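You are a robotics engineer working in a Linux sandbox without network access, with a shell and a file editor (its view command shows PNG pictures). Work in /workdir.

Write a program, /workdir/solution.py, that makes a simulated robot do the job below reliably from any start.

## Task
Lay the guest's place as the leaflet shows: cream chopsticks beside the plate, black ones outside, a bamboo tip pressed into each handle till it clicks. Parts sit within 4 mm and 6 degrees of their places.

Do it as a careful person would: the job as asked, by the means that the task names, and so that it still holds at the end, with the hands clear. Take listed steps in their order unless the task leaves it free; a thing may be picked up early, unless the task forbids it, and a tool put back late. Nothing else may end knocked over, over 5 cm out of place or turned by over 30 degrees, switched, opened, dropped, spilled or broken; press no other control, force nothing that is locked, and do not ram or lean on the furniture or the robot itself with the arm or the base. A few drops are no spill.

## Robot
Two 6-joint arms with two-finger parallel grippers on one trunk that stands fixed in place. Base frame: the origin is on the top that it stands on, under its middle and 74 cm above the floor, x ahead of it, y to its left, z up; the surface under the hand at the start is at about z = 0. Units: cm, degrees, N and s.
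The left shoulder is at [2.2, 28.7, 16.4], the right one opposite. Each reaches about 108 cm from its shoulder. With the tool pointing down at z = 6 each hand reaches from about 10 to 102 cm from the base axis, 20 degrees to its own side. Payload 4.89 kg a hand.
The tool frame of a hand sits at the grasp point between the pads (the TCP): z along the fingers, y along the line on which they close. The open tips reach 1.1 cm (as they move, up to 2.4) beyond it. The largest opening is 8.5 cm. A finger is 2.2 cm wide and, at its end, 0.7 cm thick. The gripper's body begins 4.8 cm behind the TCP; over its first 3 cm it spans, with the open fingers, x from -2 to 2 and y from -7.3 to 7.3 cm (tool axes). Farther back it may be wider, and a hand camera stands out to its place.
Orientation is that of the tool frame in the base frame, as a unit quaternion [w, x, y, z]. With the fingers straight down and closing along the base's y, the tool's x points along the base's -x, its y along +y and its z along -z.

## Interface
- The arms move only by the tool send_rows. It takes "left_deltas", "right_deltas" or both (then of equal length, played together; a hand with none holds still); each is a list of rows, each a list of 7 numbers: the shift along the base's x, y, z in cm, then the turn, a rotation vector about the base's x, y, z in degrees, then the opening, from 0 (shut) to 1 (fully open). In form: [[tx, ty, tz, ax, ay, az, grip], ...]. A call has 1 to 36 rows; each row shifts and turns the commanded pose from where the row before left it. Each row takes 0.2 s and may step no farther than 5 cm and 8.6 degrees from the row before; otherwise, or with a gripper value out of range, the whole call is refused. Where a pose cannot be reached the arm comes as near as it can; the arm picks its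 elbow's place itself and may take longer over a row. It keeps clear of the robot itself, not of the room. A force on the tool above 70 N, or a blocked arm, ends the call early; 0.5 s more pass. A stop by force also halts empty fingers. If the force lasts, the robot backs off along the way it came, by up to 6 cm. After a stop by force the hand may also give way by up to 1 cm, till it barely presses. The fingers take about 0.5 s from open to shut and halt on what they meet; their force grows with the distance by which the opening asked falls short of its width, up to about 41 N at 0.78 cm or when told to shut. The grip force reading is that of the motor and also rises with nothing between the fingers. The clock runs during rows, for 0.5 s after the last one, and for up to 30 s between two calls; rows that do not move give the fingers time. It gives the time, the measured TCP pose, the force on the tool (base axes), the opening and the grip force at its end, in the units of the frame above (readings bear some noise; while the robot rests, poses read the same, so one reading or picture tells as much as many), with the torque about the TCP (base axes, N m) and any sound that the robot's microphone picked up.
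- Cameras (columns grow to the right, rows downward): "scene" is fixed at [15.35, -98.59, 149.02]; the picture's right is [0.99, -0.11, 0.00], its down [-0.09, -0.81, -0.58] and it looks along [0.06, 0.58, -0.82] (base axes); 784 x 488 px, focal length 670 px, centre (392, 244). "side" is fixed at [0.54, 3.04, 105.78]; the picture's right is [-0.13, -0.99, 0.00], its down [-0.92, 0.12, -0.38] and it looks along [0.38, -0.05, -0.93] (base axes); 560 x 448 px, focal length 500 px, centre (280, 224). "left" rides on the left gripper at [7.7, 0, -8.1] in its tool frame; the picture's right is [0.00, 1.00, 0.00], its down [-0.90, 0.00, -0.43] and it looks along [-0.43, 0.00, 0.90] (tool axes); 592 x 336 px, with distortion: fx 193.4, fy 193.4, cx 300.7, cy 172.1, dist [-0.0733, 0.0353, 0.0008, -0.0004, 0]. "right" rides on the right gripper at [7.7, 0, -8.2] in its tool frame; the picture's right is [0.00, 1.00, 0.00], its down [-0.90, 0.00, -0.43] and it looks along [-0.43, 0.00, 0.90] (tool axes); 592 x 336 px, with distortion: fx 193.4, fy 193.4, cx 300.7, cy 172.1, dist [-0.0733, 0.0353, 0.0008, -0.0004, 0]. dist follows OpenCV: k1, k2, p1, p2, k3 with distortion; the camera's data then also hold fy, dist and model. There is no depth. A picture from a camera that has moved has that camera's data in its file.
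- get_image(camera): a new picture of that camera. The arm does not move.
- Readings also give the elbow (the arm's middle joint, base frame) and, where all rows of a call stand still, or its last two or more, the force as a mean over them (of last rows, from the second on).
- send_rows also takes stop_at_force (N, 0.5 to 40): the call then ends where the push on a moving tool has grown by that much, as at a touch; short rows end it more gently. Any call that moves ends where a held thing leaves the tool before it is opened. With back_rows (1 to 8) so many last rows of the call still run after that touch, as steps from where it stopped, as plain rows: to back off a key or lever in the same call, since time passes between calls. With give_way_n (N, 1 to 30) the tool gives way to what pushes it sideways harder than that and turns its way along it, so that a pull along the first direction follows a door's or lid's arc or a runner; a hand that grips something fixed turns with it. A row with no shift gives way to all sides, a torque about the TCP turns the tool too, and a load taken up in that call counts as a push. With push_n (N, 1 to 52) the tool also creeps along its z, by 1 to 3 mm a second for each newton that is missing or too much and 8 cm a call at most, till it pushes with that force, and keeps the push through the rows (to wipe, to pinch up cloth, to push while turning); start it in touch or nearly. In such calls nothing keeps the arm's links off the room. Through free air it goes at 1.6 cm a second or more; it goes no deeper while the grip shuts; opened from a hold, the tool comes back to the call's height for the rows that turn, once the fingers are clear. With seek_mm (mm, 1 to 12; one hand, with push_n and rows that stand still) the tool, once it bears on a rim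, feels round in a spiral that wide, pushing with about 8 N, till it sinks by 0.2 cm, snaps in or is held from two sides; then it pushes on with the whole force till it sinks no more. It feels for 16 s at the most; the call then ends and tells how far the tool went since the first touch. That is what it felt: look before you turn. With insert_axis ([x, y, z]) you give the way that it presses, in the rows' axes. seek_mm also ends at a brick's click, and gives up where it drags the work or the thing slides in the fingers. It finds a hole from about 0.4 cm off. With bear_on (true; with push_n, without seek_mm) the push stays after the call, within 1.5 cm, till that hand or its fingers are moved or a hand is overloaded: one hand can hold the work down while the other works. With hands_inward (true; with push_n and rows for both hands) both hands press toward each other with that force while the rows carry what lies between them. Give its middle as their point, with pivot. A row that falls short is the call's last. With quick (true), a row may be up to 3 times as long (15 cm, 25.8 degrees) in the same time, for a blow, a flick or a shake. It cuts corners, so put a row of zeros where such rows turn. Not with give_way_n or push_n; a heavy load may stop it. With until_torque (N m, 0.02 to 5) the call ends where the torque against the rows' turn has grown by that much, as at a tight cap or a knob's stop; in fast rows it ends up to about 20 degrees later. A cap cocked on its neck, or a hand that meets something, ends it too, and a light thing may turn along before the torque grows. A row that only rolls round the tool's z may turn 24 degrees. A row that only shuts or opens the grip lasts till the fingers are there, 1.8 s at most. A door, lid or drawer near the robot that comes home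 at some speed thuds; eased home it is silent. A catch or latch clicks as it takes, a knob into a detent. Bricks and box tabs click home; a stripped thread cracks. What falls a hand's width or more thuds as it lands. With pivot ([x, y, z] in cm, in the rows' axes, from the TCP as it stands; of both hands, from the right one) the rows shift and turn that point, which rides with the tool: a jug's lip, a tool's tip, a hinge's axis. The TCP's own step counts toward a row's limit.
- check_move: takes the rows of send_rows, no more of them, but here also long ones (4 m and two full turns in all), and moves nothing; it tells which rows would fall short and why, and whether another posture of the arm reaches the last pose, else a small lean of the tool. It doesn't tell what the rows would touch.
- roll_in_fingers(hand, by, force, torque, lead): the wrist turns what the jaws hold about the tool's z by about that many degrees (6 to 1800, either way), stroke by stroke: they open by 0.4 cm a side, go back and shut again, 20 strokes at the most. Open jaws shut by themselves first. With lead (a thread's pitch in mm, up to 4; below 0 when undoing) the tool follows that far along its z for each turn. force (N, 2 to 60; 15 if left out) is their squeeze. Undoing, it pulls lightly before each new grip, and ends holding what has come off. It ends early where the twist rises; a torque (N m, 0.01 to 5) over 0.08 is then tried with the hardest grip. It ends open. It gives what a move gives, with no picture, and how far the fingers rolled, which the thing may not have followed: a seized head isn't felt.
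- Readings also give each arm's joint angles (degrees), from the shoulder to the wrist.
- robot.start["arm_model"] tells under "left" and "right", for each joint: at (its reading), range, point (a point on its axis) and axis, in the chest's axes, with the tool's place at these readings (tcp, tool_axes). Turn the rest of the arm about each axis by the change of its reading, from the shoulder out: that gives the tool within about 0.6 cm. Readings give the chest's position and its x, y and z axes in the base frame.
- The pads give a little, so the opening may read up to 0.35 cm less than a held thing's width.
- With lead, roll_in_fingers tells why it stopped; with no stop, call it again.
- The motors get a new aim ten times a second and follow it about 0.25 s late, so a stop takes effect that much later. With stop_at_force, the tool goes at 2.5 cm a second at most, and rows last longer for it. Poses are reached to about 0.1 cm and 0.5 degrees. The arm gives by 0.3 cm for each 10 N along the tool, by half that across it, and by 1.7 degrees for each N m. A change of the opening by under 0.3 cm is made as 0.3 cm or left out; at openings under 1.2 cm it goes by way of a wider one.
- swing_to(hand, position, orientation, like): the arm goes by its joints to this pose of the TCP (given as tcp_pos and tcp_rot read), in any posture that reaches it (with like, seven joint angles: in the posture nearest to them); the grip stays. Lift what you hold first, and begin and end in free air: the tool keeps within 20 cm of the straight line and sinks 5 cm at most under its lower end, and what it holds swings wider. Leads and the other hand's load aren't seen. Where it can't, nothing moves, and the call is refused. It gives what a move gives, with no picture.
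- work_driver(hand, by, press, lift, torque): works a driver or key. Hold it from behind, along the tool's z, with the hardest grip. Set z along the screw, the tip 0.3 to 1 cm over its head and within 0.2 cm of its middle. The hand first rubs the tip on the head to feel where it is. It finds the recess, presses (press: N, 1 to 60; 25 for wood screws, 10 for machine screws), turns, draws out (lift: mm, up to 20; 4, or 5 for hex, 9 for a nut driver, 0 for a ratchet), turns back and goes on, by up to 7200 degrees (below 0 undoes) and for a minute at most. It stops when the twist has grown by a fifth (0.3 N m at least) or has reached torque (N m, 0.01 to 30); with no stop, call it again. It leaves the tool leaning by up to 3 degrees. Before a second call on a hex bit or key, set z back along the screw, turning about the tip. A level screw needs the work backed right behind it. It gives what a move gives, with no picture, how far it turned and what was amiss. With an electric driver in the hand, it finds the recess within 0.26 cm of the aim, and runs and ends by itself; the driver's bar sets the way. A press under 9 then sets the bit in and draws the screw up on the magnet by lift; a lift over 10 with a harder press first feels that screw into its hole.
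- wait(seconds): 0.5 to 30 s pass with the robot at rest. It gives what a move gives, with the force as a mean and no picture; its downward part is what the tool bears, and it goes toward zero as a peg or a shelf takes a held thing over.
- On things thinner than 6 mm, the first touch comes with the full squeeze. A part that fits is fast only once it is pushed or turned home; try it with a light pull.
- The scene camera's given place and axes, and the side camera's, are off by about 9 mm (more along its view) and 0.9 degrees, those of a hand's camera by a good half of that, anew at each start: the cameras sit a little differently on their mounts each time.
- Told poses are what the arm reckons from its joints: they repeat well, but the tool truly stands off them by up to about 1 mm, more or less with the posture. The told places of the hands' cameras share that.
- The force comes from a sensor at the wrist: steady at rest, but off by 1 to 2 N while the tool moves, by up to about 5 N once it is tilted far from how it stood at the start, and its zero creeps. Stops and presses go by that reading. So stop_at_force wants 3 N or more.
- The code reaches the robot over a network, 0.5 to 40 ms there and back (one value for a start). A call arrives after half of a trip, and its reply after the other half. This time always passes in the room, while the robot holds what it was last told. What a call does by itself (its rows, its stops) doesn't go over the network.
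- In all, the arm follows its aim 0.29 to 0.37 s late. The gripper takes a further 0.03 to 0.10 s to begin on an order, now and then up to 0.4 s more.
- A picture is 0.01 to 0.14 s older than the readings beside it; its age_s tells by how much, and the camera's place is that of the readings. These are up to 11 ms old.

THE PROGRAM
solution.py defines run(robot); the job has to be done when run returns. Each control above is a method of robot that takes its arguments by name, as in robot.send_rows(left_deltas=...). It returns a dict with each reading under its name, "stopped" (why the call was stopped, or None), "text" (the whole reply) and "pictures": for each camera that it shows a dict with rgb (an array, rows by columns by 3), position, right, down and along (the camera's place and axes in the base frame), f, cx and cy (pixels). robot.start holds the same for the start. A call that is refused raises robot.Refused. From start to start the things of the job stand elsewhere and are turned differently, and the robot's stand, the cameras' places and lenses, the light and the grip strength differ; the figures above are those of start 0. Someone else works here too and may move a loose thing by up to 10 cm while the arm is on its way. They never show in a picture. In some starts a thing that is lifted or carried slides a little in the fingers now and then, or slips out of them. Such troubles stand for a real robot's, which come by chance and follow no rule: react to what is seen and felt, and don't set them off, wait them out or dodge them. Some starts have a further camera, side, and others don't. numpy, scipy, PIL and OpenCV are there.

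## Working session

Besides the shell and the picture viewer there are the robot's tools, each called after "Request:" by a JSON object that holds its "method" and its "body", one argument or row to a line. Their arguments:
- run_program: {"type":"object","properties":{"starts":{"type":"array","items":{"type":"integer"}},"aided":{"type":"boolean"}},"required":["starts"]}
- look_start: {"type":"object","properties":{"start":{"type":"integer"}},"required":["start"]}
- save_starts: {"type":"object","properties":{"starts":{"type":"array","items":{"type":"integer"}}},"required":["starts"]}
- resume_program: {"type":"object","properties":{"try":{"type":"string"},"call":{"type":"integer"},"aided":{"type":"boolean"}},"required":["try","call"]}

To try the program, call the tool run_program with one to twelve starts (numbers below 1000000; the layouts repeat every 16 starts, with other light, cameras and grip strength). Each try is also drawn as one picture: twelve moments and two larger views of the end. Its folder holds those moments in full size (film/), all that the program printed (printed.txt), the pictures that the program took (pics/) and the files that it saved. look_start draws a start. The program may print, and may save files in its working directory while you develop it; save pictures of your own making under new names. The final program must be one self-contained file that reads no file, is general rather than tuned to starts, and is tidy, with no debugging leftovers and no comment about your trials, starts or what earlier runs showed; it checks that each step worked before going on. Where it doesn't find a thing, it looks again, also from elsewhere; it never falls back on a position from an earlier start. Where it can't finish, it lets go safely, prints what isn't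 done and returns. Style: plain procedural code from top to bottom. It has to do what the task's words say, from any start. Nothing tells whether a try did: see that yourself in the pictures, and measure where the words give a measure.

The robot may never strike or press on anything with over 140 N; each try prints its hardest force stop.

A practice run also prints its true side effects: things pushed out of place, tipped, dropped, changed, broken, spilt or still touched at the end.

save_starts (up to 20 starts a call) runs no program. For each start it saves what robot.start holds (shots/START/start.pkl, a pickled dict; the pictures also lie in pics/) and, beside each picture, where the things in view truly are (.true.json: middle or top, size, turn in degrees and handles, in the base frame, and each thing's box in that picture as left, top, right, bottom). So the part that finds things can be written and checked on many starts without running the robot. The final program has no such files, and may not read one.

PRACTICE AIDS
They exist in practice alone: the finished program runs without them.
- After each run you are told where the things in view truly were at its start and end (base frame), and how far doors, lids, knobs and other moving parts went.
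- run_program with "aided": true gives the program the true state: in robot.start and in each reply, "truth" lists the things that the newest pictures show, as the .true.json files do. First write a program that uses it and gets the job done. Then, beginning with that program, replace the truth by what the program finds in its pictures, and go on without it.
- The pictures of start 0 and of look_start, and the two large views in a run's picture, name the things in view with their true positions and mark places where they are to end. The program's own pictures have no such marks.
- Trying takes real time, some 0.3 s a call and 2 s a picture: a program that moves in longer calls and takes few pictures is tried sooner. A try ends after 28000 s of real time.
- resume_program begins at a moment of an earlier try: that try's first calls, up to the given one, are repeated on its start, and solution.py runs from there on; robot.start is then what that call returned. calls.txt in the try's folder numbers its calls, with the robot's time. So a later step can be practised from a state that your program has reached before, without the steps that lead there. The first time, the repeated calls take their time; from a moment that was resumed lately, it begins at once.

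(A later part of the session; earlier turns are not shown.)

Request:
{"method": "run_program", "body": {
  "starts": [61004,28012,73004,74013,75020,76005,77017,78010,79019,80015,81009,82014]
}}

```text
start 61004: the program ran to its end; ended at 804 s after 595 calls; force stops 0; side effects: none; picture: runs/060_start61004/film.png
truly, at the start (base frame, cm): lacquer place board middle [32.2, 3.3, 0.7], turned -90.0 degrees; chopstick rest middle [19.8, 43.7, 1.4], turned -91.0 degrees; bone plate middle [36.8, 40.2, 1.7], turned -91.0 degrees; handleless cup middle [24.4, 32.6, 3.1], turned -91.0 degrees; cream chopstick handle middle [24.5, -22.0, 2.2], turned -88.0 degrees; cream chopstick handle middle [24.7, -27.0, 2.2], turned -88.0 degrees; black chopstick handle middle [24.9, -32.0, 2.2], turned -88.0 degrees; black chopstick handle middle [25.0, -37.0, 2.2], turned -88.0 degrees; bamboo tip middle [39.6, -21.6, 2.0], turned -88.0 degrees; bamboo tip middle [39.8, -26.6, 2.0], turned -88.0 degrees; bamboo tip middle [39.9, -31.5, 2.0], turned -88.0 degrees; bamboo tip middle [40.1, -36.6, 2.0], turned -88.0 degrees; place setting leaflet middle [59.0, -2.0, 13.3], turned -87.0 degrees; chopstick tray middle [30.7, -29.4, 1.1], turned -88.0 degrees
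truly, at the end (base frame, cm): lacquer place board middle [32.2, 3.3, 0.7], turned -90.0 degrees; chopstick rest middle [37.6, -4.9, 1.9], turned -90.0 degrees; bone plate middle [27.3, 11.2, 2.2], turned 43.0 degrees; handleless cup middle [40.3, 11.1, 3.6], turned -91.0 degrees; cream chopstick handle middle [30.0, -0.3, 2.0], turned -90.0 degrees; cream chopstick handle middle [30.0, -2.9, 2.0], turned -91.0 degrees; black chopstick handle middle [29.9, -6.8, 2.0], turned -91.0 degrees; black chopstick handle middle [29.8, -9.4, 2.0], turned -90.0 degrees; bamboo tip middle [41.1, -0.4, 2.8], turned -89.0 degrees; bamboo tip middle [41.1, -3.1, 2.8], turned -89.0 degrees; bamboo tip middle [41.1, -6.9, 2.8], turned -92.0 degrees; bamboo tip middle [41.0, -9.5, 2.8], turned -89.0 degrees; china tray middle [30.8, 40.3, 0.7], turned -91.0 degrees; red napkin middle [51.5, -83.9, 2.3], its own corners [[47.6, -81.2, 0.1], [51.3, -93.6, 0.1], [55.8, -82.3, 3.9], [54.8, -72.1, 0.4]], 18% lying open; chopstick tray middle [30.7, -29.3, 1.1], turned -88.0 degrees
Setback: no hand can take the chopstick rest.
The place is laid.

start 28012: the program ran to its end; ended at 708 s after 515 calls; force stops 0; side effects: none; picture: runs/060_start28012/film.png
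truly, at the start (base frame, cm): lacquer place board middle [32.2, 3.3, 0.7], turned -90.0 degrees; chopstick rest middle [19.8, 43.7, 1.4], turned -91.0 degrees; bone plate middle [36.8, 40.2, 1.7], turned -91.0 degrees; handleless cup middle [24.4, 32.6, 3.1], turned -91.0 degrees; cream chopstick handle middle [24.5, -22.0, 2.2], turned -88.0 degrees; cream chopstick handle middle [24.7, -27.0, 2.2], turned -88.0 degrees; black chopstick handle middle [24.9, -32.0, 2.2], turned -88.0 degrees; black chopstick handle middle [25.0, -37.0, 2.2], turned -88.0 degrees; bamboo tip middle [39.6, -21.6, 2.0], turned -88.0 degrees; bamboo tip middle [39.8, -26.6, 2.0], turned -88.0 degrees; bamboo tip middle [39.9, -31.5, 2.0], turned -88.0 degrees; bamboo tip middle [40.1, -36.6, 2.0], turned -88.0 degrees; place setting leaflet middle [59.0, -2.0, 13.3], turned -87.0 degrees; china tray middle [30.8, 40.3, 0.7], turned -91.0 degrees; chopstick tray middle [30.7, -29.4, 1.1], turned -88.0 degrees
truly, at the end (base frame, cm): lacquer place board middle [32.1, 3.3, 0.7], turned -91.0 degrees; chopstick rest middle [37.5, -4.9, 1.9], turned -90.0 degrees; bone plate middle [27.5, 11.3, 2.2], turned 55.0 degrees; handleless cup middle [40.3, 11.1, 3.6], turned -92.0 degrees; cream chopstick handle middle [29.9, -0.4, 2.0], turned -90.0 degrees; cream chopstick handle middle [29.8, -3.0, 2.0], turned -91.0 degrees; black chopstick handle middle [29.9, -6.8, 2.0], turned -91.0 degrees; black chopstick handle middle [29.9, -9.4, 2.0], turned -90.0 degrees; bamboo tip middle [41.1, -0.4, 2.8], turned -89.0 degrees; bamboo tip middle [40.9, -3.1, 2.8], turned -89.0 degrees; bamboo tip middle [41.0, -6.9, 2.8], turned -92.0 degrees; bamboo tip middle [41.1, -9.5, 2.8], turned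 -89.0 degrees; china tray middle [30.8, 40.3, 0.7], turned -91.0 degrees; red napkin middle [51.5, -83.9, 2.3], its own corners [[47.6, -81.2, 0.1], [51.3, -93.6, 0.1], [55.8, -82.3, 3.9], [54.8, -72.1, 0.4]], 18% lying open; chopstick tray middle [30.7, -29.2, 1.1], turned -88.0 degrees
Setback: no hand can take the chopstick rest.
The place is laid.

start 73004: the program ran to its end; ended at 712 s after 535 calls; force stops 0; side effects: none; picture: runs/060_start73004/film.png
truly, at the start (base frame, cm): lacquer place board middle [32.2, 3.4, 0.7], turned -90.0 degrees; chopstick rest middle [19.8, 43.7, 1.4], turned -91.0 degrees; bone plate middle [36.7, 40.2, 1.7], turned -91.0 degrees; handleless cup middle [24.4, 32.6, 3.1], turned -91.0 degrees; cream chopstick handle middle [24.5, -22.0, 2.2], turned -88.0 degrees; cream chopstick handle middle [24.7, -27.0, 2.2], turned -88.0 degrees; black chopstick handle middle [24.9, -32.0, 2.2], turned -88.0 degrees; black chopstick handle middle [25.0, -37.0, 2.2], turned -88.0 degrees; bamboo tip middle [39.6, -21.6, 2.0], turned -88.0 degrees; bamboo tip middle [39.8, -26.6, 2.0], turned -88.0 degrees; bamboo tip middle [40.0, -31.5, 2.0], turned -88.0 degrees; bamboo tip middle [40.1, -36.6, 2.0], turned -88.0 degrees; place setting leaflet middle [59.0, -2.0, 13.3], turned -87.0 degrees
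truly, at the end (base frame, cm): lacquer place board middle [32.2, 3.4, 0.7], turned -90.0 degrees; chopstick rest middle [37.6, -5.0, 1.9], turned -90.0 degrees; bone plate middle [27.5, 11.3, 2.2], turned 43.0 degrees; handleless cup middle [40.4, 11.1, 3.6], turned -90.0 degrees; cream chopstick handle middle [30.0, -0.3, 2.0], turned -91.0 degrees; cream chopstick handle middle [29.9, -3.0, 2.0], turned -91.0 degrees; black chopstick handle middle [29.9, -6.8, 2.0], turned -91.0 degrees; black chopstick handle middle [29.9, -9.4, 2.0], turned -90.0 degrees; bamboo tip middle [41.1, -0.5, 2.8], turned -89.0 degrees; bamboo tip middle [41.0, -3.1, 2.8], turned -89.0 degrees; bamboo tip middle [41.0, -6.9, 2.8], turned -92.0 degrees; bamboo tip middle [41.0, -9.5, 2.8], turned -89.0 degrees; china tray middle [30.7, 40.3, 0.7], turned -91.0 degrees; red napkin middle [51.5, -83.8, 2.3], its own corners [[47.6, -81.2, 0.1], [51.3, -93.6, 0.1], [55.9, -82.3, 3.9], [54.9, -72.1, 0.4]], 18% lying open; chopstick tray middle [30.7, -29.3, 1.1], turned -88.0 degrees
Setback: no hand can take the chopstick rest.
The place is laid.

start 74013: the program ran to its end; ended at 663 s after 459 calls; force stops 0; side effects: none; picture: runs/060_start74013/film.png
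truly, at the start (base frame, cm): lacquer place board middle [32.6, 3.5, 0.7], turned -90.0 degrees; chopstick rest middle [19.5, 38.9, 1.4], turned -89.0 degrees; bone plate middle [36.6, 36.1, 1.7], turned -89.0 degrees; handleless cup middle [24.5, 28.0, 3.1], turned -89.0 degrees; cream chopstick handle middle [27.2, -21.0, 2.2], turned -90.0 degrees; cream chopstick handle middle [27.2, -26.0, 2.2], turned -90.0 degrees; black chopstick handle middle [27.2, -31.0, 2.2], turned -90.0 degrees; black chopstick handle middle [27.2, -36.0, 2.2], turned -90.0 degrees; bamboo tip middle [42.3, -21.0, 2.0], turned -90.0 degrees; bamboo tip middle [42.3, -26.0, 2.0], turned -90.0 degrees; bamboo tip middle [42.3, -30.9, 2.0], turned -90.0 degrees; bamboo tip middle [42.3, -36.0, 2.0], turned -90.0 degrees; place setting leaflet middle [59.5, 4.3, 13.3], turned -90.0 degrees; chopstick tray middle [33.1, -28.5, 1.1], turned -90.0 degrees; china tray middle [30.6, 36.0, 0.7], turned -89.0 degrees
truly, at the end (base frame, cm): lacquer place board middle [32.6, 3.5, 0.7], turned -90.0 degrees; chopstick rest middle [38.2, -4.7, 1.9], turned -90.0 degrees; bone plate middle [27.7, 11.3, 2.2], turned 46.0 degrees; handleless cup middle [40.7, 11.4, 3.6], turned -90.0 degrees; cream chopstick handle middle [30.5, -0.3, 2.0], turned -90.0 degrees; cream chopstick handle middle [30.4, -2.8, 2.0], turned -90.0 degrees; black chopstick handle middle [30.3, -6.6, 2.0], turned -90.0 degrees; black chopstick handle middle [30.3, -9.2, 2.0], turned -90.0 degrees; bamboo tip middle [41.6, -0.2, 2.8], turned -88.0 degrees; bamboo tip middle [41.5, -2.8, 2.7], turned -89.0 degrees; bamboo tip middle [41.4, -6.7, 2.7], turned -92.0 degrees; bamboo tip middle [41.4, -9.2, 2.7], turned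 -88.0 degrees; china tray middle [30.6, 36.0, 0.7], turned -89.0 degrees; red napkin middle [51.5, -83.8, 2.3], its own corners [[47.6, -81.2, 0.1], [51.3, -93.6, 0.1], [55.9, -82.3, 3.9], [54.9, -72.1, 0.4]], 18% lying open; chopstick tray middle [33.1, -28.4, 1.1], turned -90.0 degrees
The place is laid.

start 75020: the program ran to its end; ended at 746 s after 531 calls; force stops 0; side effects: none; picture: runs/060_start75020/film.png
truly, at the start (base frame, cm): lacquer place board middle [32.2, 3.3, 0.7], turned -90.0 degrees; chopstick rest middle [19.8, 43.7, 1.4], turned -91.0 degrees; bone plate middle [36.8, 40.2, 1.7], turned -91.0 degrees; handleless cup middle [24.4, 32.6, 3.1], turned -91.0 degrees; cream chopstick handle middle [24.5, -22.0, 2.2], turned -88.0 degrees; cream chopstick handle middle [24.7, -27.0, 2.2], turned -88.0 degrees; black chopstick handle middle [24.9, -32.0, 2.2], turned -88.0 degrees; black chopstick handle middle [25.0, -37.0, 2.2], turned -88.0 degrees; bamboo tip middle [39.6, -21.6, 2.0], turned -88.0 degrees; bamboo tip middle [39.8, -26.6, 2.0], turned -88.0 degrees; bamboo tip middle [39.9, -31.5, 2.0], turned -88.0 degrees; bamboo tip middle [40.1, -36.6, 2.0], turned -88.0 degrees; place setting leaflet middle [59.0, -2.0, 13.3], turned -87.0 degrees; chopstick tray middle [30.7, -29.4, 1.1], turned -88.0 degrees; china tray middle [30.8, 40.3, 0.7], turned -91.0 degrees
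truly, at the end (base frame, cm): lacquer place board middle [32.2, 3.3, 0.7], turned -90.0 degrees; chopstick rest middle [37.7, -4.9, 1.9], turned -90.0 degrees; bone plate middle [27.5, 11.1, 2.2], turned 43.0 degrees; handleless cup middle [40.5, 11.1, 3.6], turned -89.0 degrees; cream chopstick handle middle [30.0, -0.3, 2.0], turned -90.0 degrees; cream chopstick handle middle [29.9, -3.0, 2.0], turned -91.0 degrees; black chopstick handle middle [29.9, -6.8, 2.0], turned -90.0 degrees; black chopstick handle middle [29.9, -9.4, 2.0], turned -90.0 degrees; bamboo tip middle [41.1, -0.4, 2.8], turned -92.0 degrees; bamboo tip middle [41.0, -3.1, 2.7], turned -89.0 degrees; bamboo tip middle [41.0, -6.9, 2.8], turned -92.0 degrees; bamboo tip middle [41.0, -9.5, 2.8], turned -89.0 degrees; china tray middle [30.8, 40.3, 0.7], turned -91.0 degrees; red napkin middle [51.5, -83.9, 2.3], its own corners [[47.6, -81.2, 0.1], [51.3, -93.6, 0.1], [55.8, -82.3, 3.9], [54.8, -72.1, 0.4]], 18% lying open; chopstick tray middle [30.7, -29.3, 1.1], turned -88.0 degrees
Setback: no hand can take the chopstick rest.
The place is laid.

start 76005: the program ran to its end; ended at 628 s after 434 calls; force stops 0; side effects: none; picture: runs/060_start76005/film.png
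truly, at the start (base frame, cm): lacquer place board middle [33.0, 2.5, 0.7], turned -91.0 degrees; chopstick rest middle [20.5, 37.2, 1.4], turned -87.0 degrees; bone plate middle [37.6, 34.9, 1.7], turned -87.0 degrees; handleless cup middle [25.9, 26.5, 3.1], turned -87.0 degrees; cream chopstick handle middle [27.1, -21.0, 2.2], turned -90.0 degrees; cream chopstick handle middle [27.1, -26.0, 2.2], turned -90.0 degrees; black chopstick handle middle [27.1, -31.0, 2.2], turned -90.0 degrees; black chopstick handle middle [27.1, -36.0, 2.2], turned -90.0 degrees; bamboo tip middle [42.3, -21.0, 2.0], turned -90.0 degrees; bamboo tip middle [42.3, -26.0, 2.0], turned -90.0 degrees; bamboo tip middle [42.3, -31.0, 2.0], turned -90.0 degrees; bamboo tip middle [42.3, -36.0, 2.0], turned -90.0 degrees; place setting leaflet middle [61.0, 1.5, 13.3], turned -90.0 degrees; chopstick tray middle [33.1, -28.5, 1.1], turned -90.0 degrees; china tray middle [31.6, 34.6, 0.7], turned -87.0 degrees
truly, at the end (base frame, cm): lacquer place board middle [33.0, 2.5, 0.7], turned -91.0 degrees; chopstick rest middle [38.4, -5.8, 1.9], turned -91.0 degrees; bone plate middle [28.3, 10.3, 2.2], turned -15.0 degrees; handleless cup middle [41.2, 10.2, 3.6], turned -88.0 degrees; cream chopstick handle middle [30.7, -1.2, 2.0], turned -91.0 degrees; cream chopstick handle middle [30.9, -3.8, 2.0], turned -91.0 degrees; black chopstick handle middle [30.8, -7.6, 2.0], turned -91.0 degrees; black chopstick handle middle [30.7, -10.3, 2.0], turned -91.0 degrees; bamboo tip middle [41.9, -1.3, 2.8], turned -89.0 degrees; bamboo tip middle [42.1, -4.0, 2.8], turned -90.0 degrees; bamboo tip middle [41.9, -7.8, 2.8], turned -93.0 degrees; bamboo tip middle [41.8, -10.4, 2.8], turned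 -89.0 degrees; china tray middle [31.6, 34.6, 0.7], turned -87.0 degrees; red napkin middle [51.5, -83.9, 2.3], its own corners [[47.6, -81.2, 0.1], [51.3, -93.6, 0.1], [55.8, -82.3, 3.9], [54.8, -72.1, 0.4]], 18% lying open; chopstick tray middle [33.1, -28.5, 1.1], turned -90.0 degrees
The place is laid.

start 77017: the program ran to its end; ended at 655 s after 461 calls; force stops 0; side effects: none; picture: runs/060_start77017/film.png
truly, at the start (base frame, cm): lacquer place board middle [32.6, 8.5, 0.7], turned -90.0 degrees; chopstick rest middle [23.6, 48.5, 1.4], turned -96.0 degrees; bone plate middle [40.2, 43.5, 1.7], turned -96.0 degrees; handleless cup middle [27.2, 37.0, 3.1], turned -96.0 degrees; cream chopstick handle middle [25.0, -16.4, 2.2], turned -93.0 degrees; cream chopstick handle middle [24.8, -21.4, 2.2], turned -93.0 degrees; black chopstick handle middle [24.5, -26.4, 2.2], turned -93.0 degrees; black chopstick handle middle [24.3, -31.4, 2.2], turned -93.0 degrees; bamboo tip middle [40.1, -17.2, 2.0], turned -93.0 degrees; bamboo tip middle [39.9, -22.2, 2.0], turned -93.0 degrees; bamboo tip middle [39.6, -27.1, 2.0], turned -93.0 degrees; bamboo tip middle [39.4, -32.2, 2.0], turned -93.0 degrees; place setting leaflet middle [59.2, 3.3, 13.3], turned -87.0 degrees; china tray middle [34.2, 44.1, 0.7], turned -96.0 degrees; chopstick tray middle [30.6, -24.2, 1.1], turned -93.0 degrees
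truly, at the end (base frame, cm): lacquer place board middle [32.6, 8.5, 0.7], turned -90.0 degrees; chopstick rest middle [38.2, 0.3, 1.9], turned -90.0 degrees; bone plate middle [27.9, 16.3, 2.2], turned -164.0 degrees; handleless cup middle [40.7, 16.4, 3.6], turned -97.0 degrees; cream chopstick handle middle [30.3, 4.7, 2.0], turned -90.0 degrees; cream chopstick handle middle [30.5, 2.2, 2.0], turned -90.0 degrees; black chopstick handle middle [30.4, -1.6, 2.0], turned -90.0 degrees; black chopstick handle middle [30.4, -4.2, 2.0], turned -90.0 degrees; bamboo tip middle [41.4, 4.8, 2.7], turned -88.0 degrees; bamboo tip middle [41.6, 2.3, 2.8], turned -88.0 degrees; bamboo tip middle [41.5, -1.6, 2.7], turned -91.0 degrees; bamboo tip middle [41.5, -4.2, 2.8], turned -89.0 degrees; china tray middle [34.2, 44.1, 0.7], turned -96.0 degrees; red napkin middle [51.5, -78.9, 2.3], its own corners [[47.6, -76.2, 0.1], [51.3, -88.6, 0.1], [55.8, -77.3, 3.9], [54.8, -67.1, 0.4]], 18% lying open
The place is laid.

start 78010: the program ran to its end; ended at 634 s after 437 calls; force stops 0; side effects: none; picture: runs/060_start78010/film.png
truly, at the start (base frame, cm): lacquer place board middle [35.1, -1.6, 0.7], turned -95.0 degrees; chopstick rest middle [24.6, 35.2, 1.4], turned -91.0 degrees; bone plate middle [41.5, 31.6, 1.7], turned -91.0 degrees; handleless cup middle [29.2, 24.1, 3.1], turned -91.0 degrees; cream chopstick handle middle [32.2, -26.0, 2.2], turned -90.0 degrees; cream chopstick handle middle [32.2, -31.0, 2.2], turned -90.0 degrees; black chopstick handle middle [32.2, -36.0, 2.2], turned -90.0 degrees; black chopstick handle middle [32.2, -41.0, 2.2], turned -90.0 degrees; bamboo tip middle [47.3, -26.0, 2.0], turned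 -90.0 degrees; bamboo tip middle [47.3, -31.0, 2.0], turned -90.0 degrees; bamboo tip middle [47.3, -35.9, 2.0], turned -90.0 degrees; bamboo tip middle [47.3, -41.0, 2.0], turned -90.0 degrees; place setting leaflet middle [66.4, 1.4, 13.3], turned -89.0 degrees; chopstick tray middle [38.1, -33.5, 1.1], turned -90.0 degrees; china tray middle [35.5, 31.8, 0.7], turned -91.0 degrees
truly, at the end (base frame, cm): lacquer place board middle [35.1, -1.6, 0.7], turned -95.0 degrees; chopstick rest middle [40.0, -10.2, 1.9], turned -94.0 degrees; bone plate middle [30.9, 6.5, 2.2], turned -25.0 degrees; handleless cup middle [43.9, 5.6, 3.6], turned -93.0 degrees; cream chopstick handle middle [32.6, -5.2, 2.0], turned -95.0 degrees; cream chopstick handle middle [32.4, -7.8, 2.0], turned -95.0 degrees; black chopstick handle middle [32.2, -11.6, 2.0], turned -95.0 degrees; black chopstick handle middle [31.9, -14.1, 2.0], turned -95.0 degrees; bamboo tip middle [43.7, -6.1, 2.7], turned -93.0 degrees; bamboo tip middle [43.5, -8.6, 2.7], turned -93.0 degrees; bamboo tip middle [43.3, -12.4, 2.8], turned -96.0 degrees; bamboo tip middle [42.9, -15.0, 2.7], turned -93.0 degrees; china tray middle [35.5, 31.8, 0.7], turned -91.0 degrees; chopstick tray middle [38.1, -33.5, 1.1], turned -90.0 degrees
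The place is laid.

start 79019: the program ran to its end; ended at 644 s after 440 calls; force stops 0; side effects: none; picture: runs/060_start79019/film.png
truly, at the start (base frame, cm): lacquer place board middle [32.3, 3.3, 0.7], turned -89.0 degrees; chopstick rest middle [23.7, 41.2, 1.4], turned -83.0 degrees; bone plate middle [40.9, 40.1, 1.7], turned -83.0 degrees; handleless cup middle [29.8, 30.9, 3.1], turned -83.0 degrees; cream chopstick handle middle [27.2, -21.0, 2.2], turned -90.0 degrees; cream chopstick handle middle [27.2, -26.0, 2.2], turned -90.0 degrees; black chopstick handle middle [27.2, -31.0, 2.2], turned -90.0 degrees; black chopstick handle middle [27.2, -36.0, 2.2], turned -90.0 degrees; bamboo tip middle [42.3, -21.0, 2.0], turned -90.0 degrees; bamboo tip middle [42.3, -26.0, 2.0], turned -90.0 degrees; bamboo tip middle [42.3, -30.9, 2.0], turned -90.0 degrees; bamboo tip middle [42.3, -36.0, 2.0], turned -90.0 degrees; place setting leaflet middle [61.3, -0.3, 13.3], turned -91.0 degrees; chopstick tray middle [33.1, -28.5, 1.1], turned -90.0 degrees; china tray middle [35.0, 39.4, 0.7], turned -83.0 degrees
truly, at the end (base frame, cm): lacquer place board middle [32.3, 3.3, 0.7], turned -89.0 degrees; chopstick rest middle [37.9, -4.9, 1.9], turned -90.0 degrees; bone plate middle [27.4, 11.1, 2.2], turned -17.0 degrees; handleless cup middle [40.3, 11.1, 3.6], turned -81.0 degrees; cream chopstick handle middle [30.0, -0.4, 2.0], turned -90.0 degrees; cream chopstick handle middle [30.1, -3.1, 2.0], turned -89.0 degrees; black chopstick handle middle [30.1, -6.9, 2.0], turned -90.0 degrees; black chopstick handle middle [30.1, -9.5, 2.0], turned -89.0 degrees; bamboo tip middle [41.1, -0.4, 2.7], turned -88.0 degrees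; bamboo tip middle [41.2, -3.0, 2.7], turned -88.0 degrees; bamboo tip middle [41.2, -6.8, 2.7], turned -91.0 degrees; bamboo tip middle [41.3, -9.4, 2.8], turned -88.0 degrees; china tray middle [35.0, 39.4, 0.7], turned -83.0 degrees; red napkin middle [51.5, -83.8, 2.3], its own corners [[47.6, -81.2, 0.1], [51.3, -93.6, 0.1], [55.9, -82.3, 3.9], [54.9, -72.1, 0.4]], 18% lying open; chopstick tray middle [33.1, -28.5, 1.1], turned -90.0 degrees
The place is laid.

start 80015: the program ran to its end; ended at 735 s after 494 calls; force stops 0; side effects: none; picture: runs/060_start80015/film.png
truly, at the start (base frame, cm): lacquer place board middle [32.9, 4.4, 0.7], turned -88.0 degrees; chopstick rest middle [23.2, 43.2, 1.4], turned -96.0 degrees; bone plate middle [39.8, 38.3, 1.7], turned -96.0 degrees; handleless cup middle [26.8, 31.8, 3.1], turned -96.0 degrees; cream chopstick handle middle [24.5, -22.3, 2.2], turned -86.0 degrees; cream chopstick handle middle [24.8, -27.3, 2.2], turned -86.0 degrees; black chopstick handle middle [25.1, -32.3, 2.2], turned -86.0 degrees; black chopstick handle middle [25.5, -37.3, 2.2], turned -86.0 degrees; bamboo tip middle [39.5, -21.3, 2.0], turned -86.0 degrees; bamboo tip middle [39.9, -26.3, 2.0], turned -86.0 degrees; bamboo tip middle [40.2, -31.2, 2.0], turned -86.0 degrees; bamboo tip middle [40.5, -36.3, 2.0], turned -86.0 degrees; place setting leaflet middle [60.7, -0.3, 13.3], turned -90.0 degrees; chopstick tray middle [30.9, -29.4, 1.1], turned -86.0 degrees; china tray middle [33.8, 38.9, 0.7], turned -96.0 degrees
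truly, at the end (base frame, cm): lacquer place board middle [32.9, 4.4, 0.7], turned -88.0 degrees; chopstick rest middle [38.7, -3.6, 1.9], turned -88.0 degrees; bone plate middle [27.8, 12.2, 2.2], turned -28.0 degrees; handleless cup middle [40.9, 12.5, 3.6], turned -93.0 degrees; cream chopstick handle middle [30.8, 0.7, 2.0], turned -88.0 degrees; cream chopstick handle middle [30.9, -1.9, 2.0], turned -88.0 degrees; black chopstick handle middle [31.0, -5.7, 2.0], turned -88.0 degrees; black chopstick handle middle [31.0, -8.3, 2.0], turned -88.0 degrees; bamboo tip middle [41.9, 1.1, 2.8], turned -87.0 degrees; bamboo tip middle [42.1, -1.5, 2.8], turned -86.0 degrees; bamboo tip middle [42.2, -5.4, 2.8], turned -90.0 degrees; bamboo tip middle [42.2, -8.0, 2.8], turned -86.0 degrees; china tray middle [33.8, 38.9, 0.7], turned -96.0 degrees; red napkin middle [51.5, -83.8, 2.3], its own corners [[47.6, -81.2, 0.1], [51.3, -93.6, 0.1], [55.9, -82.3, 3.9], [54.9, -72.1, 0.4]], 18% lying open; chopstick tray middle [30.9, -29.4, 1.1], turned -86.0 degrees
The place is laid.

start 81009: the program ran to its end; ended at 676 s after 455 calls; force stops 0; side effects: none; picture: runs/060_start81009/film.png
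truly, at the start (base frame, cm): lacquer place board middle [30.3, -0.5, 0.7], turned -13.0 degrees; chopstick rest middle [28.5, 39.3, 1.4], turned -97.0 degrees; bone plate middle [45.0, 34.1, 1.7], turned -97.0 degrees; handleless cup middle [31.9, 27.8, 3.1], turned -97.0 degrees; cream chopstick handle middle [30.0, -24.7, 2.2], turned -88.0 degrees; cream chopstick handle middle [30.1, -29.7, 2.2], turned -88.0 degrees; black chopstick handle middle [30.3, -34.7, 2.2], turned -88.0 degrees; black chopstick handle middle [30.4, -39.7, 2.2], turned -88.0 degrees; bamboo tip middle [45.1, -24.4, 2.0], turned -88.0 degrees; bamboo tip middle [45.2, -29.4, 2.0], turned -88.0 degrees; bamboo tip middle [45.4, -34.3, 2.0], turned -89.0 degrees; bamboo tip middle [45.5, -39.4, 2.0], turned -88.0 degrees; place setting leaflet middle [64.0, -3.4, 13.3], turned -89.0 degrees; chopstick tray middle [36.2, -32.1, 1.1], turned -88.0 degrees; china tray middle [39.0, 34.9, 0.7], turned -97.0 degrees
truly, at the end (base frame, cm): lacquer place board middle [30.3, -0.5, 0.7], turned -13.0 degrees; chopstick rest middle [39.6, 3.1, 1.9], turned -13.0 degrees; bone plate middle [21.6, -3.4, 2.2], turned -49.0 degrees; handleless cup middle [24.5, 9.4, 3.6], turned -108.0 degrees; cream chopstick handle middle [33.5, -3.3, 2.0], turned -13.0 degrees; cream chopstick handle middle [36.1, -4.0, 2.0], turned -13.0 degrees; black chopstick handle middle [39.8, -4.9, 2.0], turned -13.0 degrees; black chopstick handle middle [42.3, -5.5, 2.0], turned -12.0 degrees; bamboo tip middle [36.0, 7.5, 2.8], turned -11.0 degrees; bamboo tip middle [38.5, 6.9, 2.8], turned -11.0 degrees; bamboo tip middle [42.2, 6.0, 2.8], turned -14.0 degrees; bamboo tip middle [44.7, 5.4, 2.8], turned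 -11.0 degrees; china tray middle [39.0, 34.9, 0.7], turned -97.0 degrees; chopstick tray middle [36.1, -32.0, 1.1], turned -89.0 degrees
The place is laid.

start 82014: the program ran to its end; ended at 930 s after 605 calls; force stops 0; side effects: none; picture: runs/060_start82014/film.png
truly, at the start (base frame, cm): lacquer place board middle [30.5, -1.2, 0.7], turned 86.0 degrees; chopstick rest middle [25.5, 36.5, 1.4], turned -88.0 degrees; bone plate middle [42.6, 33.9, 1.7], turned -88.0 degrees; handleless cup middle [30.7, 25.7, 3.1], turned -88.0 degrees; cream chopstick handle middle [32.2, -26.0, 2.2], turned -90.0 degrees; cream chopstick handle middle [32.2, -31.0, 2.2], turned -90.0 degrees; black chopstick handle middle [32.2, -36.0, 2.2], turned -90.0 degrees; black chopstick handle middle [32.2, -41.0, 2.2], turned -90.0 degrees; bamboo tip middle [47.3, -26.0, 2.0], turned -90.0 degrees; bamboo tip middle [47.3, -31.0, 2.0], turned -90.0 degrees; bamboo tip middle [47.3, -35.9, 2.0], turned -90.0 degrees; bamboo tip middle [47.3, -41.0, 2.0], turned -90.0 degrees; place setting leaflet middle [66.0, -0.9, 13.3], turned -90.0 degrees; chopstick tray middle [38.1, -33.5, 1.1], turned -90.0 degrees; china tray middle [36.6, 33.7, 0.7], turned -88.0 degrees
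truly, at the end (base frame, cm): lacquer place board middle [30.6, -1.1, 0.7], turned 86.0 degrees; chopstick rest middle [25.6, 7.5, 1.9], turned -93.0 degrees; bone plate middle [34.9, -9.1, 2.2], turned 59.0 degrees; handleless cup middle [21.7, -8.2, 3.6], turned -90.0 degrees; cream chopstick handle middle [33.1, 2.6, 2.0], turned 87.0 degrees; cream chopstick handle middle [33.3, 5.1, 2.0], turned 87.0 degrees; black chopstick handle middle [33.5, 8.9, 2.0], turned 86.0 degrees; black chopstick handle middle [33.7, 11.4, 2.0], turned 86.0 degrees; bamboo tip middle [22.0, 3.2, 2.8], turned 89.0 degrees; bamboo tip middle [22.2, 5.8, 2.7], turned 88.0 degrees; bamboo tip middle [22.4, 9.7, 2.8], turned 87.0 degrees; bamboo tip middle [22.6, 12.2, 2.7], turned 87.0 degrees; china tray middle [36.6, 33.7, 0.7], turned -88.0 degrees; chopstick tray middle [38.1, -33.4, 1.1], turned -90.0 degrees
Setback: the chopstick rest does not settle in its place.
The place is laid.
```

```bash
cd /workdir; cmp solution.py dev/bak/final_060.py && echo same; ls; ls dev | head -80; cat dev/meas.py 2>/dev/null || find . -name meas.py
```

```text
same
dev
pics
runs
shots
solution.py
start0
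view
E_h.pkl
aid.py
bak
cal.py
cases_h.pkl
dbg.py
dn.py
ds.py
dv.py
e1.py
e2.py
e40.py
e45.py
e49.py
e62.py
ed.py
inj.py
kin.py
layouts.pkl
meas.py
mk.sh
old
p1_base.py
p2_board.py
p3_old.txt
p3_things.py
p4_search.py
p5_plan.py
p6_survey.py
p7_steps.py
probe1.py
sim.py
sim2.py
st42.py
st46.py
sumlog.sh
t10.py
t11.py
t12.py
t13.py
t14.py
t15.py
t16.py
t17.py
t18.py
t19.py
t20.py
t21.py
t22.py
t23.py
t24.py
t25.py
t26.py
t27.py
t28.py
t29.py
t30.py
t31.py
t32.py
t33.py
t34.py
t41.py
t43.py
t44.py
t48.py
t51.py
t52.py
t53.py
t54.py
t55.py
t56.py
t57.py
t63.py
t64.py
t66.py
t67.py
t68.py
t69.py
t7.py
t71.py
import numpy as np, sys
# line: start  board x y yaw | rest x y | plate | cup | 4 handles | 4 tips
G=np.array([(8.2,5.47),(-7.76,-4.79),(-7.76,8.18)]+[(u,-2.2) for u in (3.7,6.3,10.1,12.7)]+[(u,8.92) for u in (3.7,6.3,10.1,12.7)])
for line in sys.stdin:
    a=[float(x) for x in line.replace(',',' ').split()]
    if not a: continue
    b=np.array(a[1:3]); P=np.array(a[4:]).reshape(-1,2)
    def err(y):
        c,s=np.cos(np.radians(y)),np.sin(np.radians(y)); return (P-b)@np.array([[c,-s],[s,c]])-G
    e=np.linalg.norm(err(a[3]),axis=1); w=max(np.linalg.norm(err(a[3]+d),axis=1).max() for d in (-.5,.5))
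    print(int(a[0]),'mm',np.round(10*e,1),'max %.1f (%.1f if the rounded board turn is off by 0.5 deg)'%(10*e.max(),10*w))
```

```bash
cd /workdir/dev; python3 meas.py <<'EOF'
61004 32.2 3.3 -90 37.6 -4.9 27.3 11.2 40.3 11.1 30.0 -0.3 30.0 -2.9 29.9 -6.8 29.8 -9.4 41.1 -0.4 41.1 -3.1 41.1 -6.9 41.0 -9.5
28012 32.1 3.3 -91 37.5 -4.9 27.5 11.3 40.3 11.1 29.9 -0.4 29.8 -3.0 29.9 -6.8 29.9 -9.4 41.1 -0.4 40.9 -3.1 41.0 -6.9 41.1 -9.5
73004 32.2 3.4 -90 37.6 -5.0 27.5 11.3 40.4 11.1 30.0 -0.3 29.9 -3.0 29.9 -6.8 29.9 -9.4 41.1 -0.5 41.0 -3.1 41.0 -6.9 41.0 -9.5
74013 32.6 3.5 -90 38.2 -4.7 27.7 11.3 40.7 11.4 30.5 -0.3 30.4 -2.8 30.3 -6.6 30.3 -9.2 41.6 -0.2 41.5 -2.8 41.4 -6.7 41.4 -9.2
75020 32.2 3.3 -90 37.7 -4.9 27.5 11.1 40.5 11.1 30.0 -0.3 29.9 -3.0 29.9 -6.8 29.9 -9.4 41.1 -0.4 41.0 -3.1 41.0 -6.9 41.0 -9.5
76005 33.0 2.5 -91 38.4 -5.8 28.3 10.3 41.2 10.2 30.7 -1.2 30.9 -3.8 30.8 -7.6 30.7 -10.3 41.9 -1.3 42.1 -4.0 41.9 -7.8 41.8 -10.4
77017 32.6 8.5 -90 38.2 0.3 27.9 16.3 40.7 16.4 30.3 4.7 30.5 2.2 30.4 -1.6 30.4 -4.2 41.4 4.8 41.6 2.3 41.5 -1.6 41.5 -4.2
78010 35.1 -1.6 -95 40.0 -10.2 30.9 6.5 43.9 5.6 32.6 -5.2 32.4 -7.8 32.2 -11.6 31.9 -14.1 43.7 -6.1 43.5 -8.6 43.3 -12.4 42.9 -15.0
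79019 32.3 3.3 -89 37.9 -4.9 27.4 11.1 40.3 11.1 30.0 -0.4 30.1 -3.1 30.1 -6.9 30.1 -9.5 41.1 -0.4 41.2 -3.0 41.2 -6.8 41.3 -9.4
80015 32.9 4.4 -88 38.7 -3.6 27.8 12.2 40.9 12.5 30.8 0.7 30.9 -1.9 31.0 -5.7 31.0 -8.3 41.9 1.1 42.1 -1.5 42.2 -5.4 42.2 -8.0
81009 30.3 -0.5 -13 39.6 3.1 21.6 -3.4 24.5 9.4 33.5 -3.3 36.1 -4.0 39.8 -4.9 42.3 -5.5 36.0 7.5 38.5 6.9 42.2 6.0 44.7 5.4
82014 30.6 -1.1 86 25.6 7.5 34.9 -9.1 21.7 -8.2 33.1 2.6 33.3 5.1 33.5 8.9 33.7 11.4 22.0 3.2 22.2 5.8 22.4 9.7 22.6 12.2
EOF
ls /workdir/runs | tail -20; ls /workdir/runs/060* | head -40; wc /workdir/solution.py
```

```text
61004 mm [0.7 1.8 0.9 1.  1.  1.  2.  0.2 1.  1.  1.6] max 2.0 (3.1 if the rounded board turn is off by 0.5 deg)
28012 mm [1.2 1.7 2.2 0.8 0.4 1.8 2.2 2.1 0.6 1.7 3.1] max 3.1 (4.4 if the rounded board turn is off by 0.5 deg)
73004 mm [2.1 1.7 0.6 0.  1.4 1.4 1.4 2.  2.3 2.3 2.3] max 2.3 (3.6 if the rounded board turn is off by 0.5 deg)
74013 mm [1.3 1.2 1.6 1.4 0.  1.  1.  0.8 0.2 1.6 1.2] max 1.6 (2.7 if the rounded board turn is off by 0.5 deg)
75020 mm [0.3 1.  1.3 1.  1.  1.  1.  0.2 1.6 1.6 1.6] max 1.6 (2.9 if the rounded board turn is off by 0.5 deg)
76005 mm [0.7 0.6 1.4 0.5 2.1 1.8 1.9 0.7 2.9 1.6 1.1] max 2.9 (3.5 if the rounded board turn is off by 0.5 deg)
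77017 mm [1.3 1.  1.6 1.4 1.  0.  0.  1.2 1.3 0.2 0.2] max 1.6 (2.6 if the rounded board turn is off by 0.5 deg)
78010 mm [1.7 1.2 1.8 1.1 1.2 2.2 1.1 0.5 0.8 2.  0.4] max 2.2 (3.1 if the rounded board turn is off by 0.5 deg)
79019 mm [1.  1.3 1.1 1.7 1.3 1.9 2.3 2.4 2.  2.5 2.1] max 2.5 (3.7 if the rounded board turn is off by 0.5 deg)
80015 mm [0.5 2.2 1.1 0.8 0.8 0.9 1.6 1.  1.1 0.4 0.6] max 2.2 (2.7 if the rounded board turn is off by 0.5 deg)
81009 mm [1.4 0.7 2.  2.  1.7 1.5 1.2 1.7 1.4 1.  0.7] max 2.0 (2.3 if the rounded board turn is off by 0.5 deg)
82014 mm [1.2 1.  2.1 1.7 1.  0.8 0.2 0.4 0.6 1.  0.2] max 2.1 (3.0 if the rounded board turn is off by 0.5 deg)
056_start68002
056_start69011
056_start70004
056_start71014
056_start72008
057_start61004
058_start61004
059_start61004
060_start28012
060_start61004
060_start73004
060_start74013
060_start75020
060_start76005
060_start77017
060_start78010
060_start79019
060_start80015
060_start81009
060_start82014
/workdir/runs/060_start28012:
calls.txt
film
film.png
pics
printed.txt
solution.py

/workdir/runs/060_start61004:
calls.txt
film
film.png
pics
printed.txt
solution.py

/workdir/runs/060_start73004:
calls.txt
film
film.png
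pics
printed.txt
solution.py

/workdir/runs/060_start74013:
calls.txt
film
film.png
pics
printed.txt
solution.py

/workdir/runs/060_start75020:
calls.txt
film
film.png
pics
printed.txt
solution.py

 1348  9136 69052 /workdir/solution.py
```

View /workdir/runs/060_start28012/film.png

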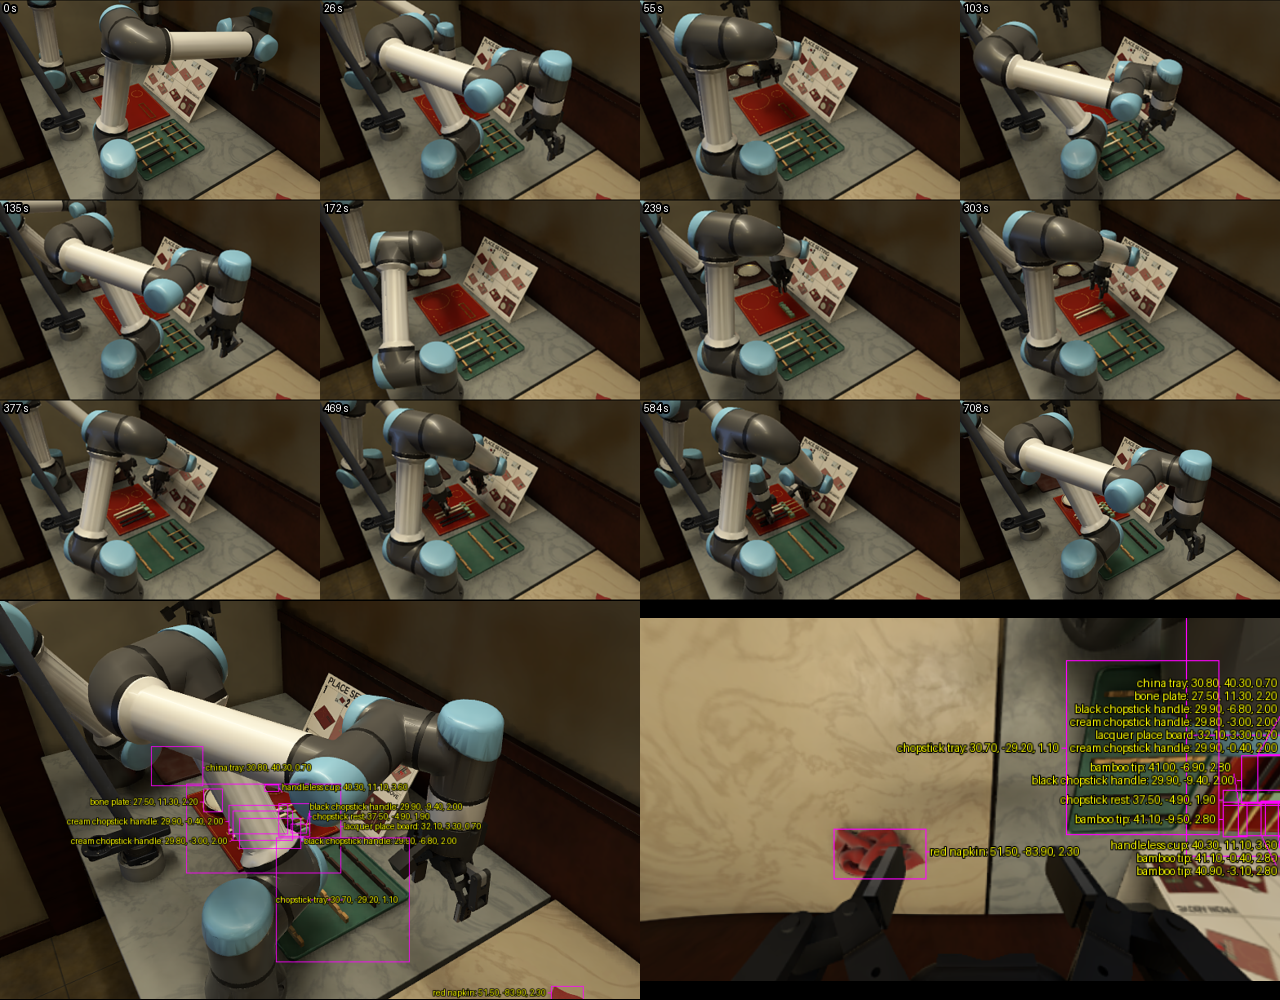

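View /workdir/runs/060_start82014/film.png

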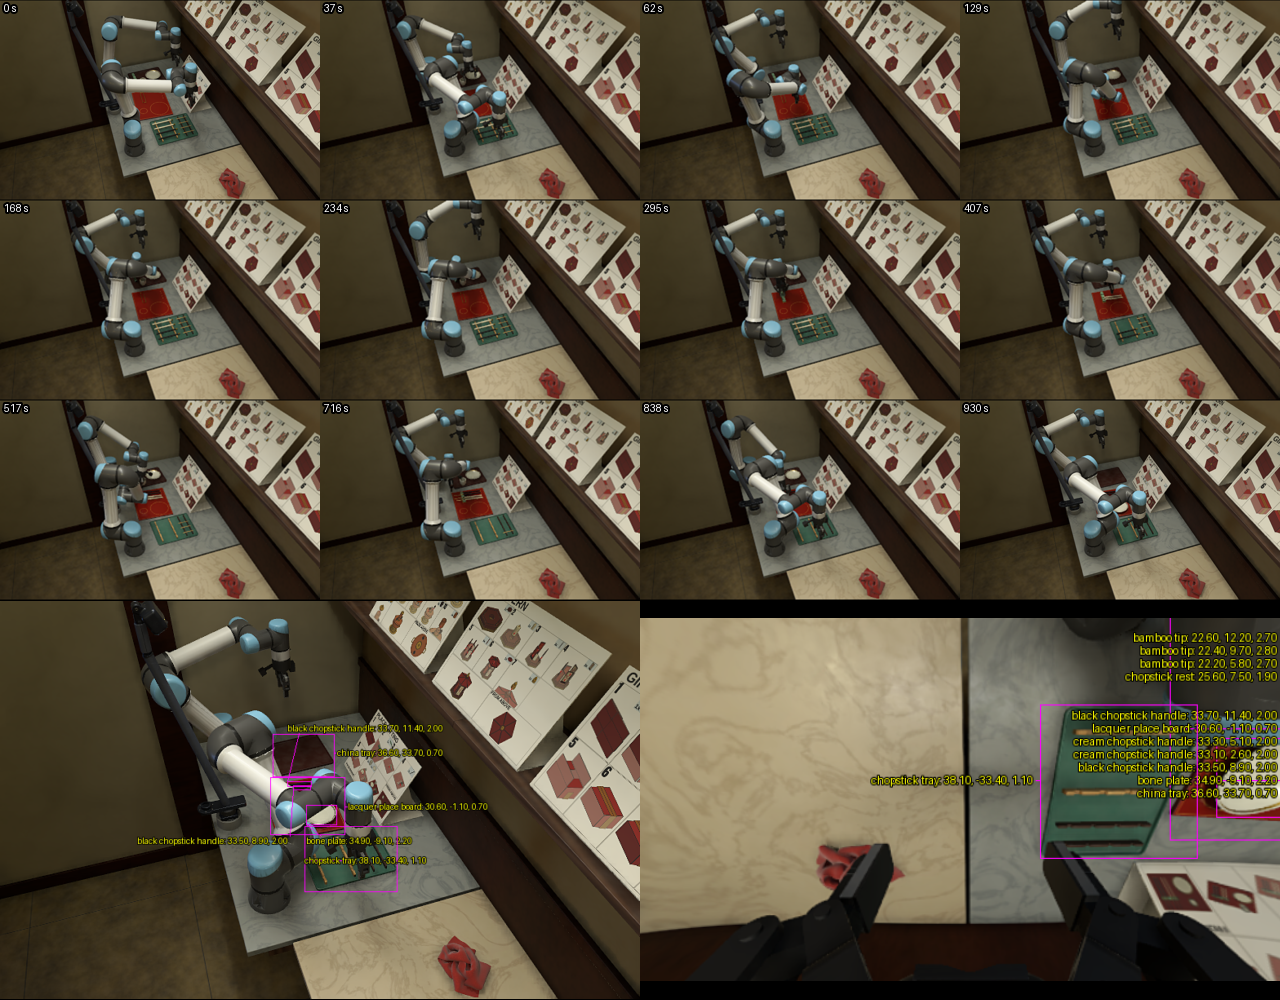

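```bash
cd /workdir/runs; for d in 060_*; do echo "== $d"; cat $d/printed.txt; done
```

```text
== 060_start28012
Setback: no hand can take the chopstick rest.
The place is laid.
== 060_start61004
Setback: no hand can take the chopstick rest.
The place is laid.
== 060_start73004
Setback: no hand can take the chopstick rest.
The place is laid.
== 060_start74013
The place is laid.
== 060_start75020
Setback: no hand can take the chopstick rest.
The place is laid.
== 060_start76005
The place is laid.
== 060_start77017
The place is laid.
== 060_start78010
The place is laid.
== 060_start79019
The place is laid.
== 060_start80015
The place is laid.
== 060_start81009
The place is laid.
== 060_start82014
Setback: the chopstick rest does not settle in its place.
The place is laid.
```

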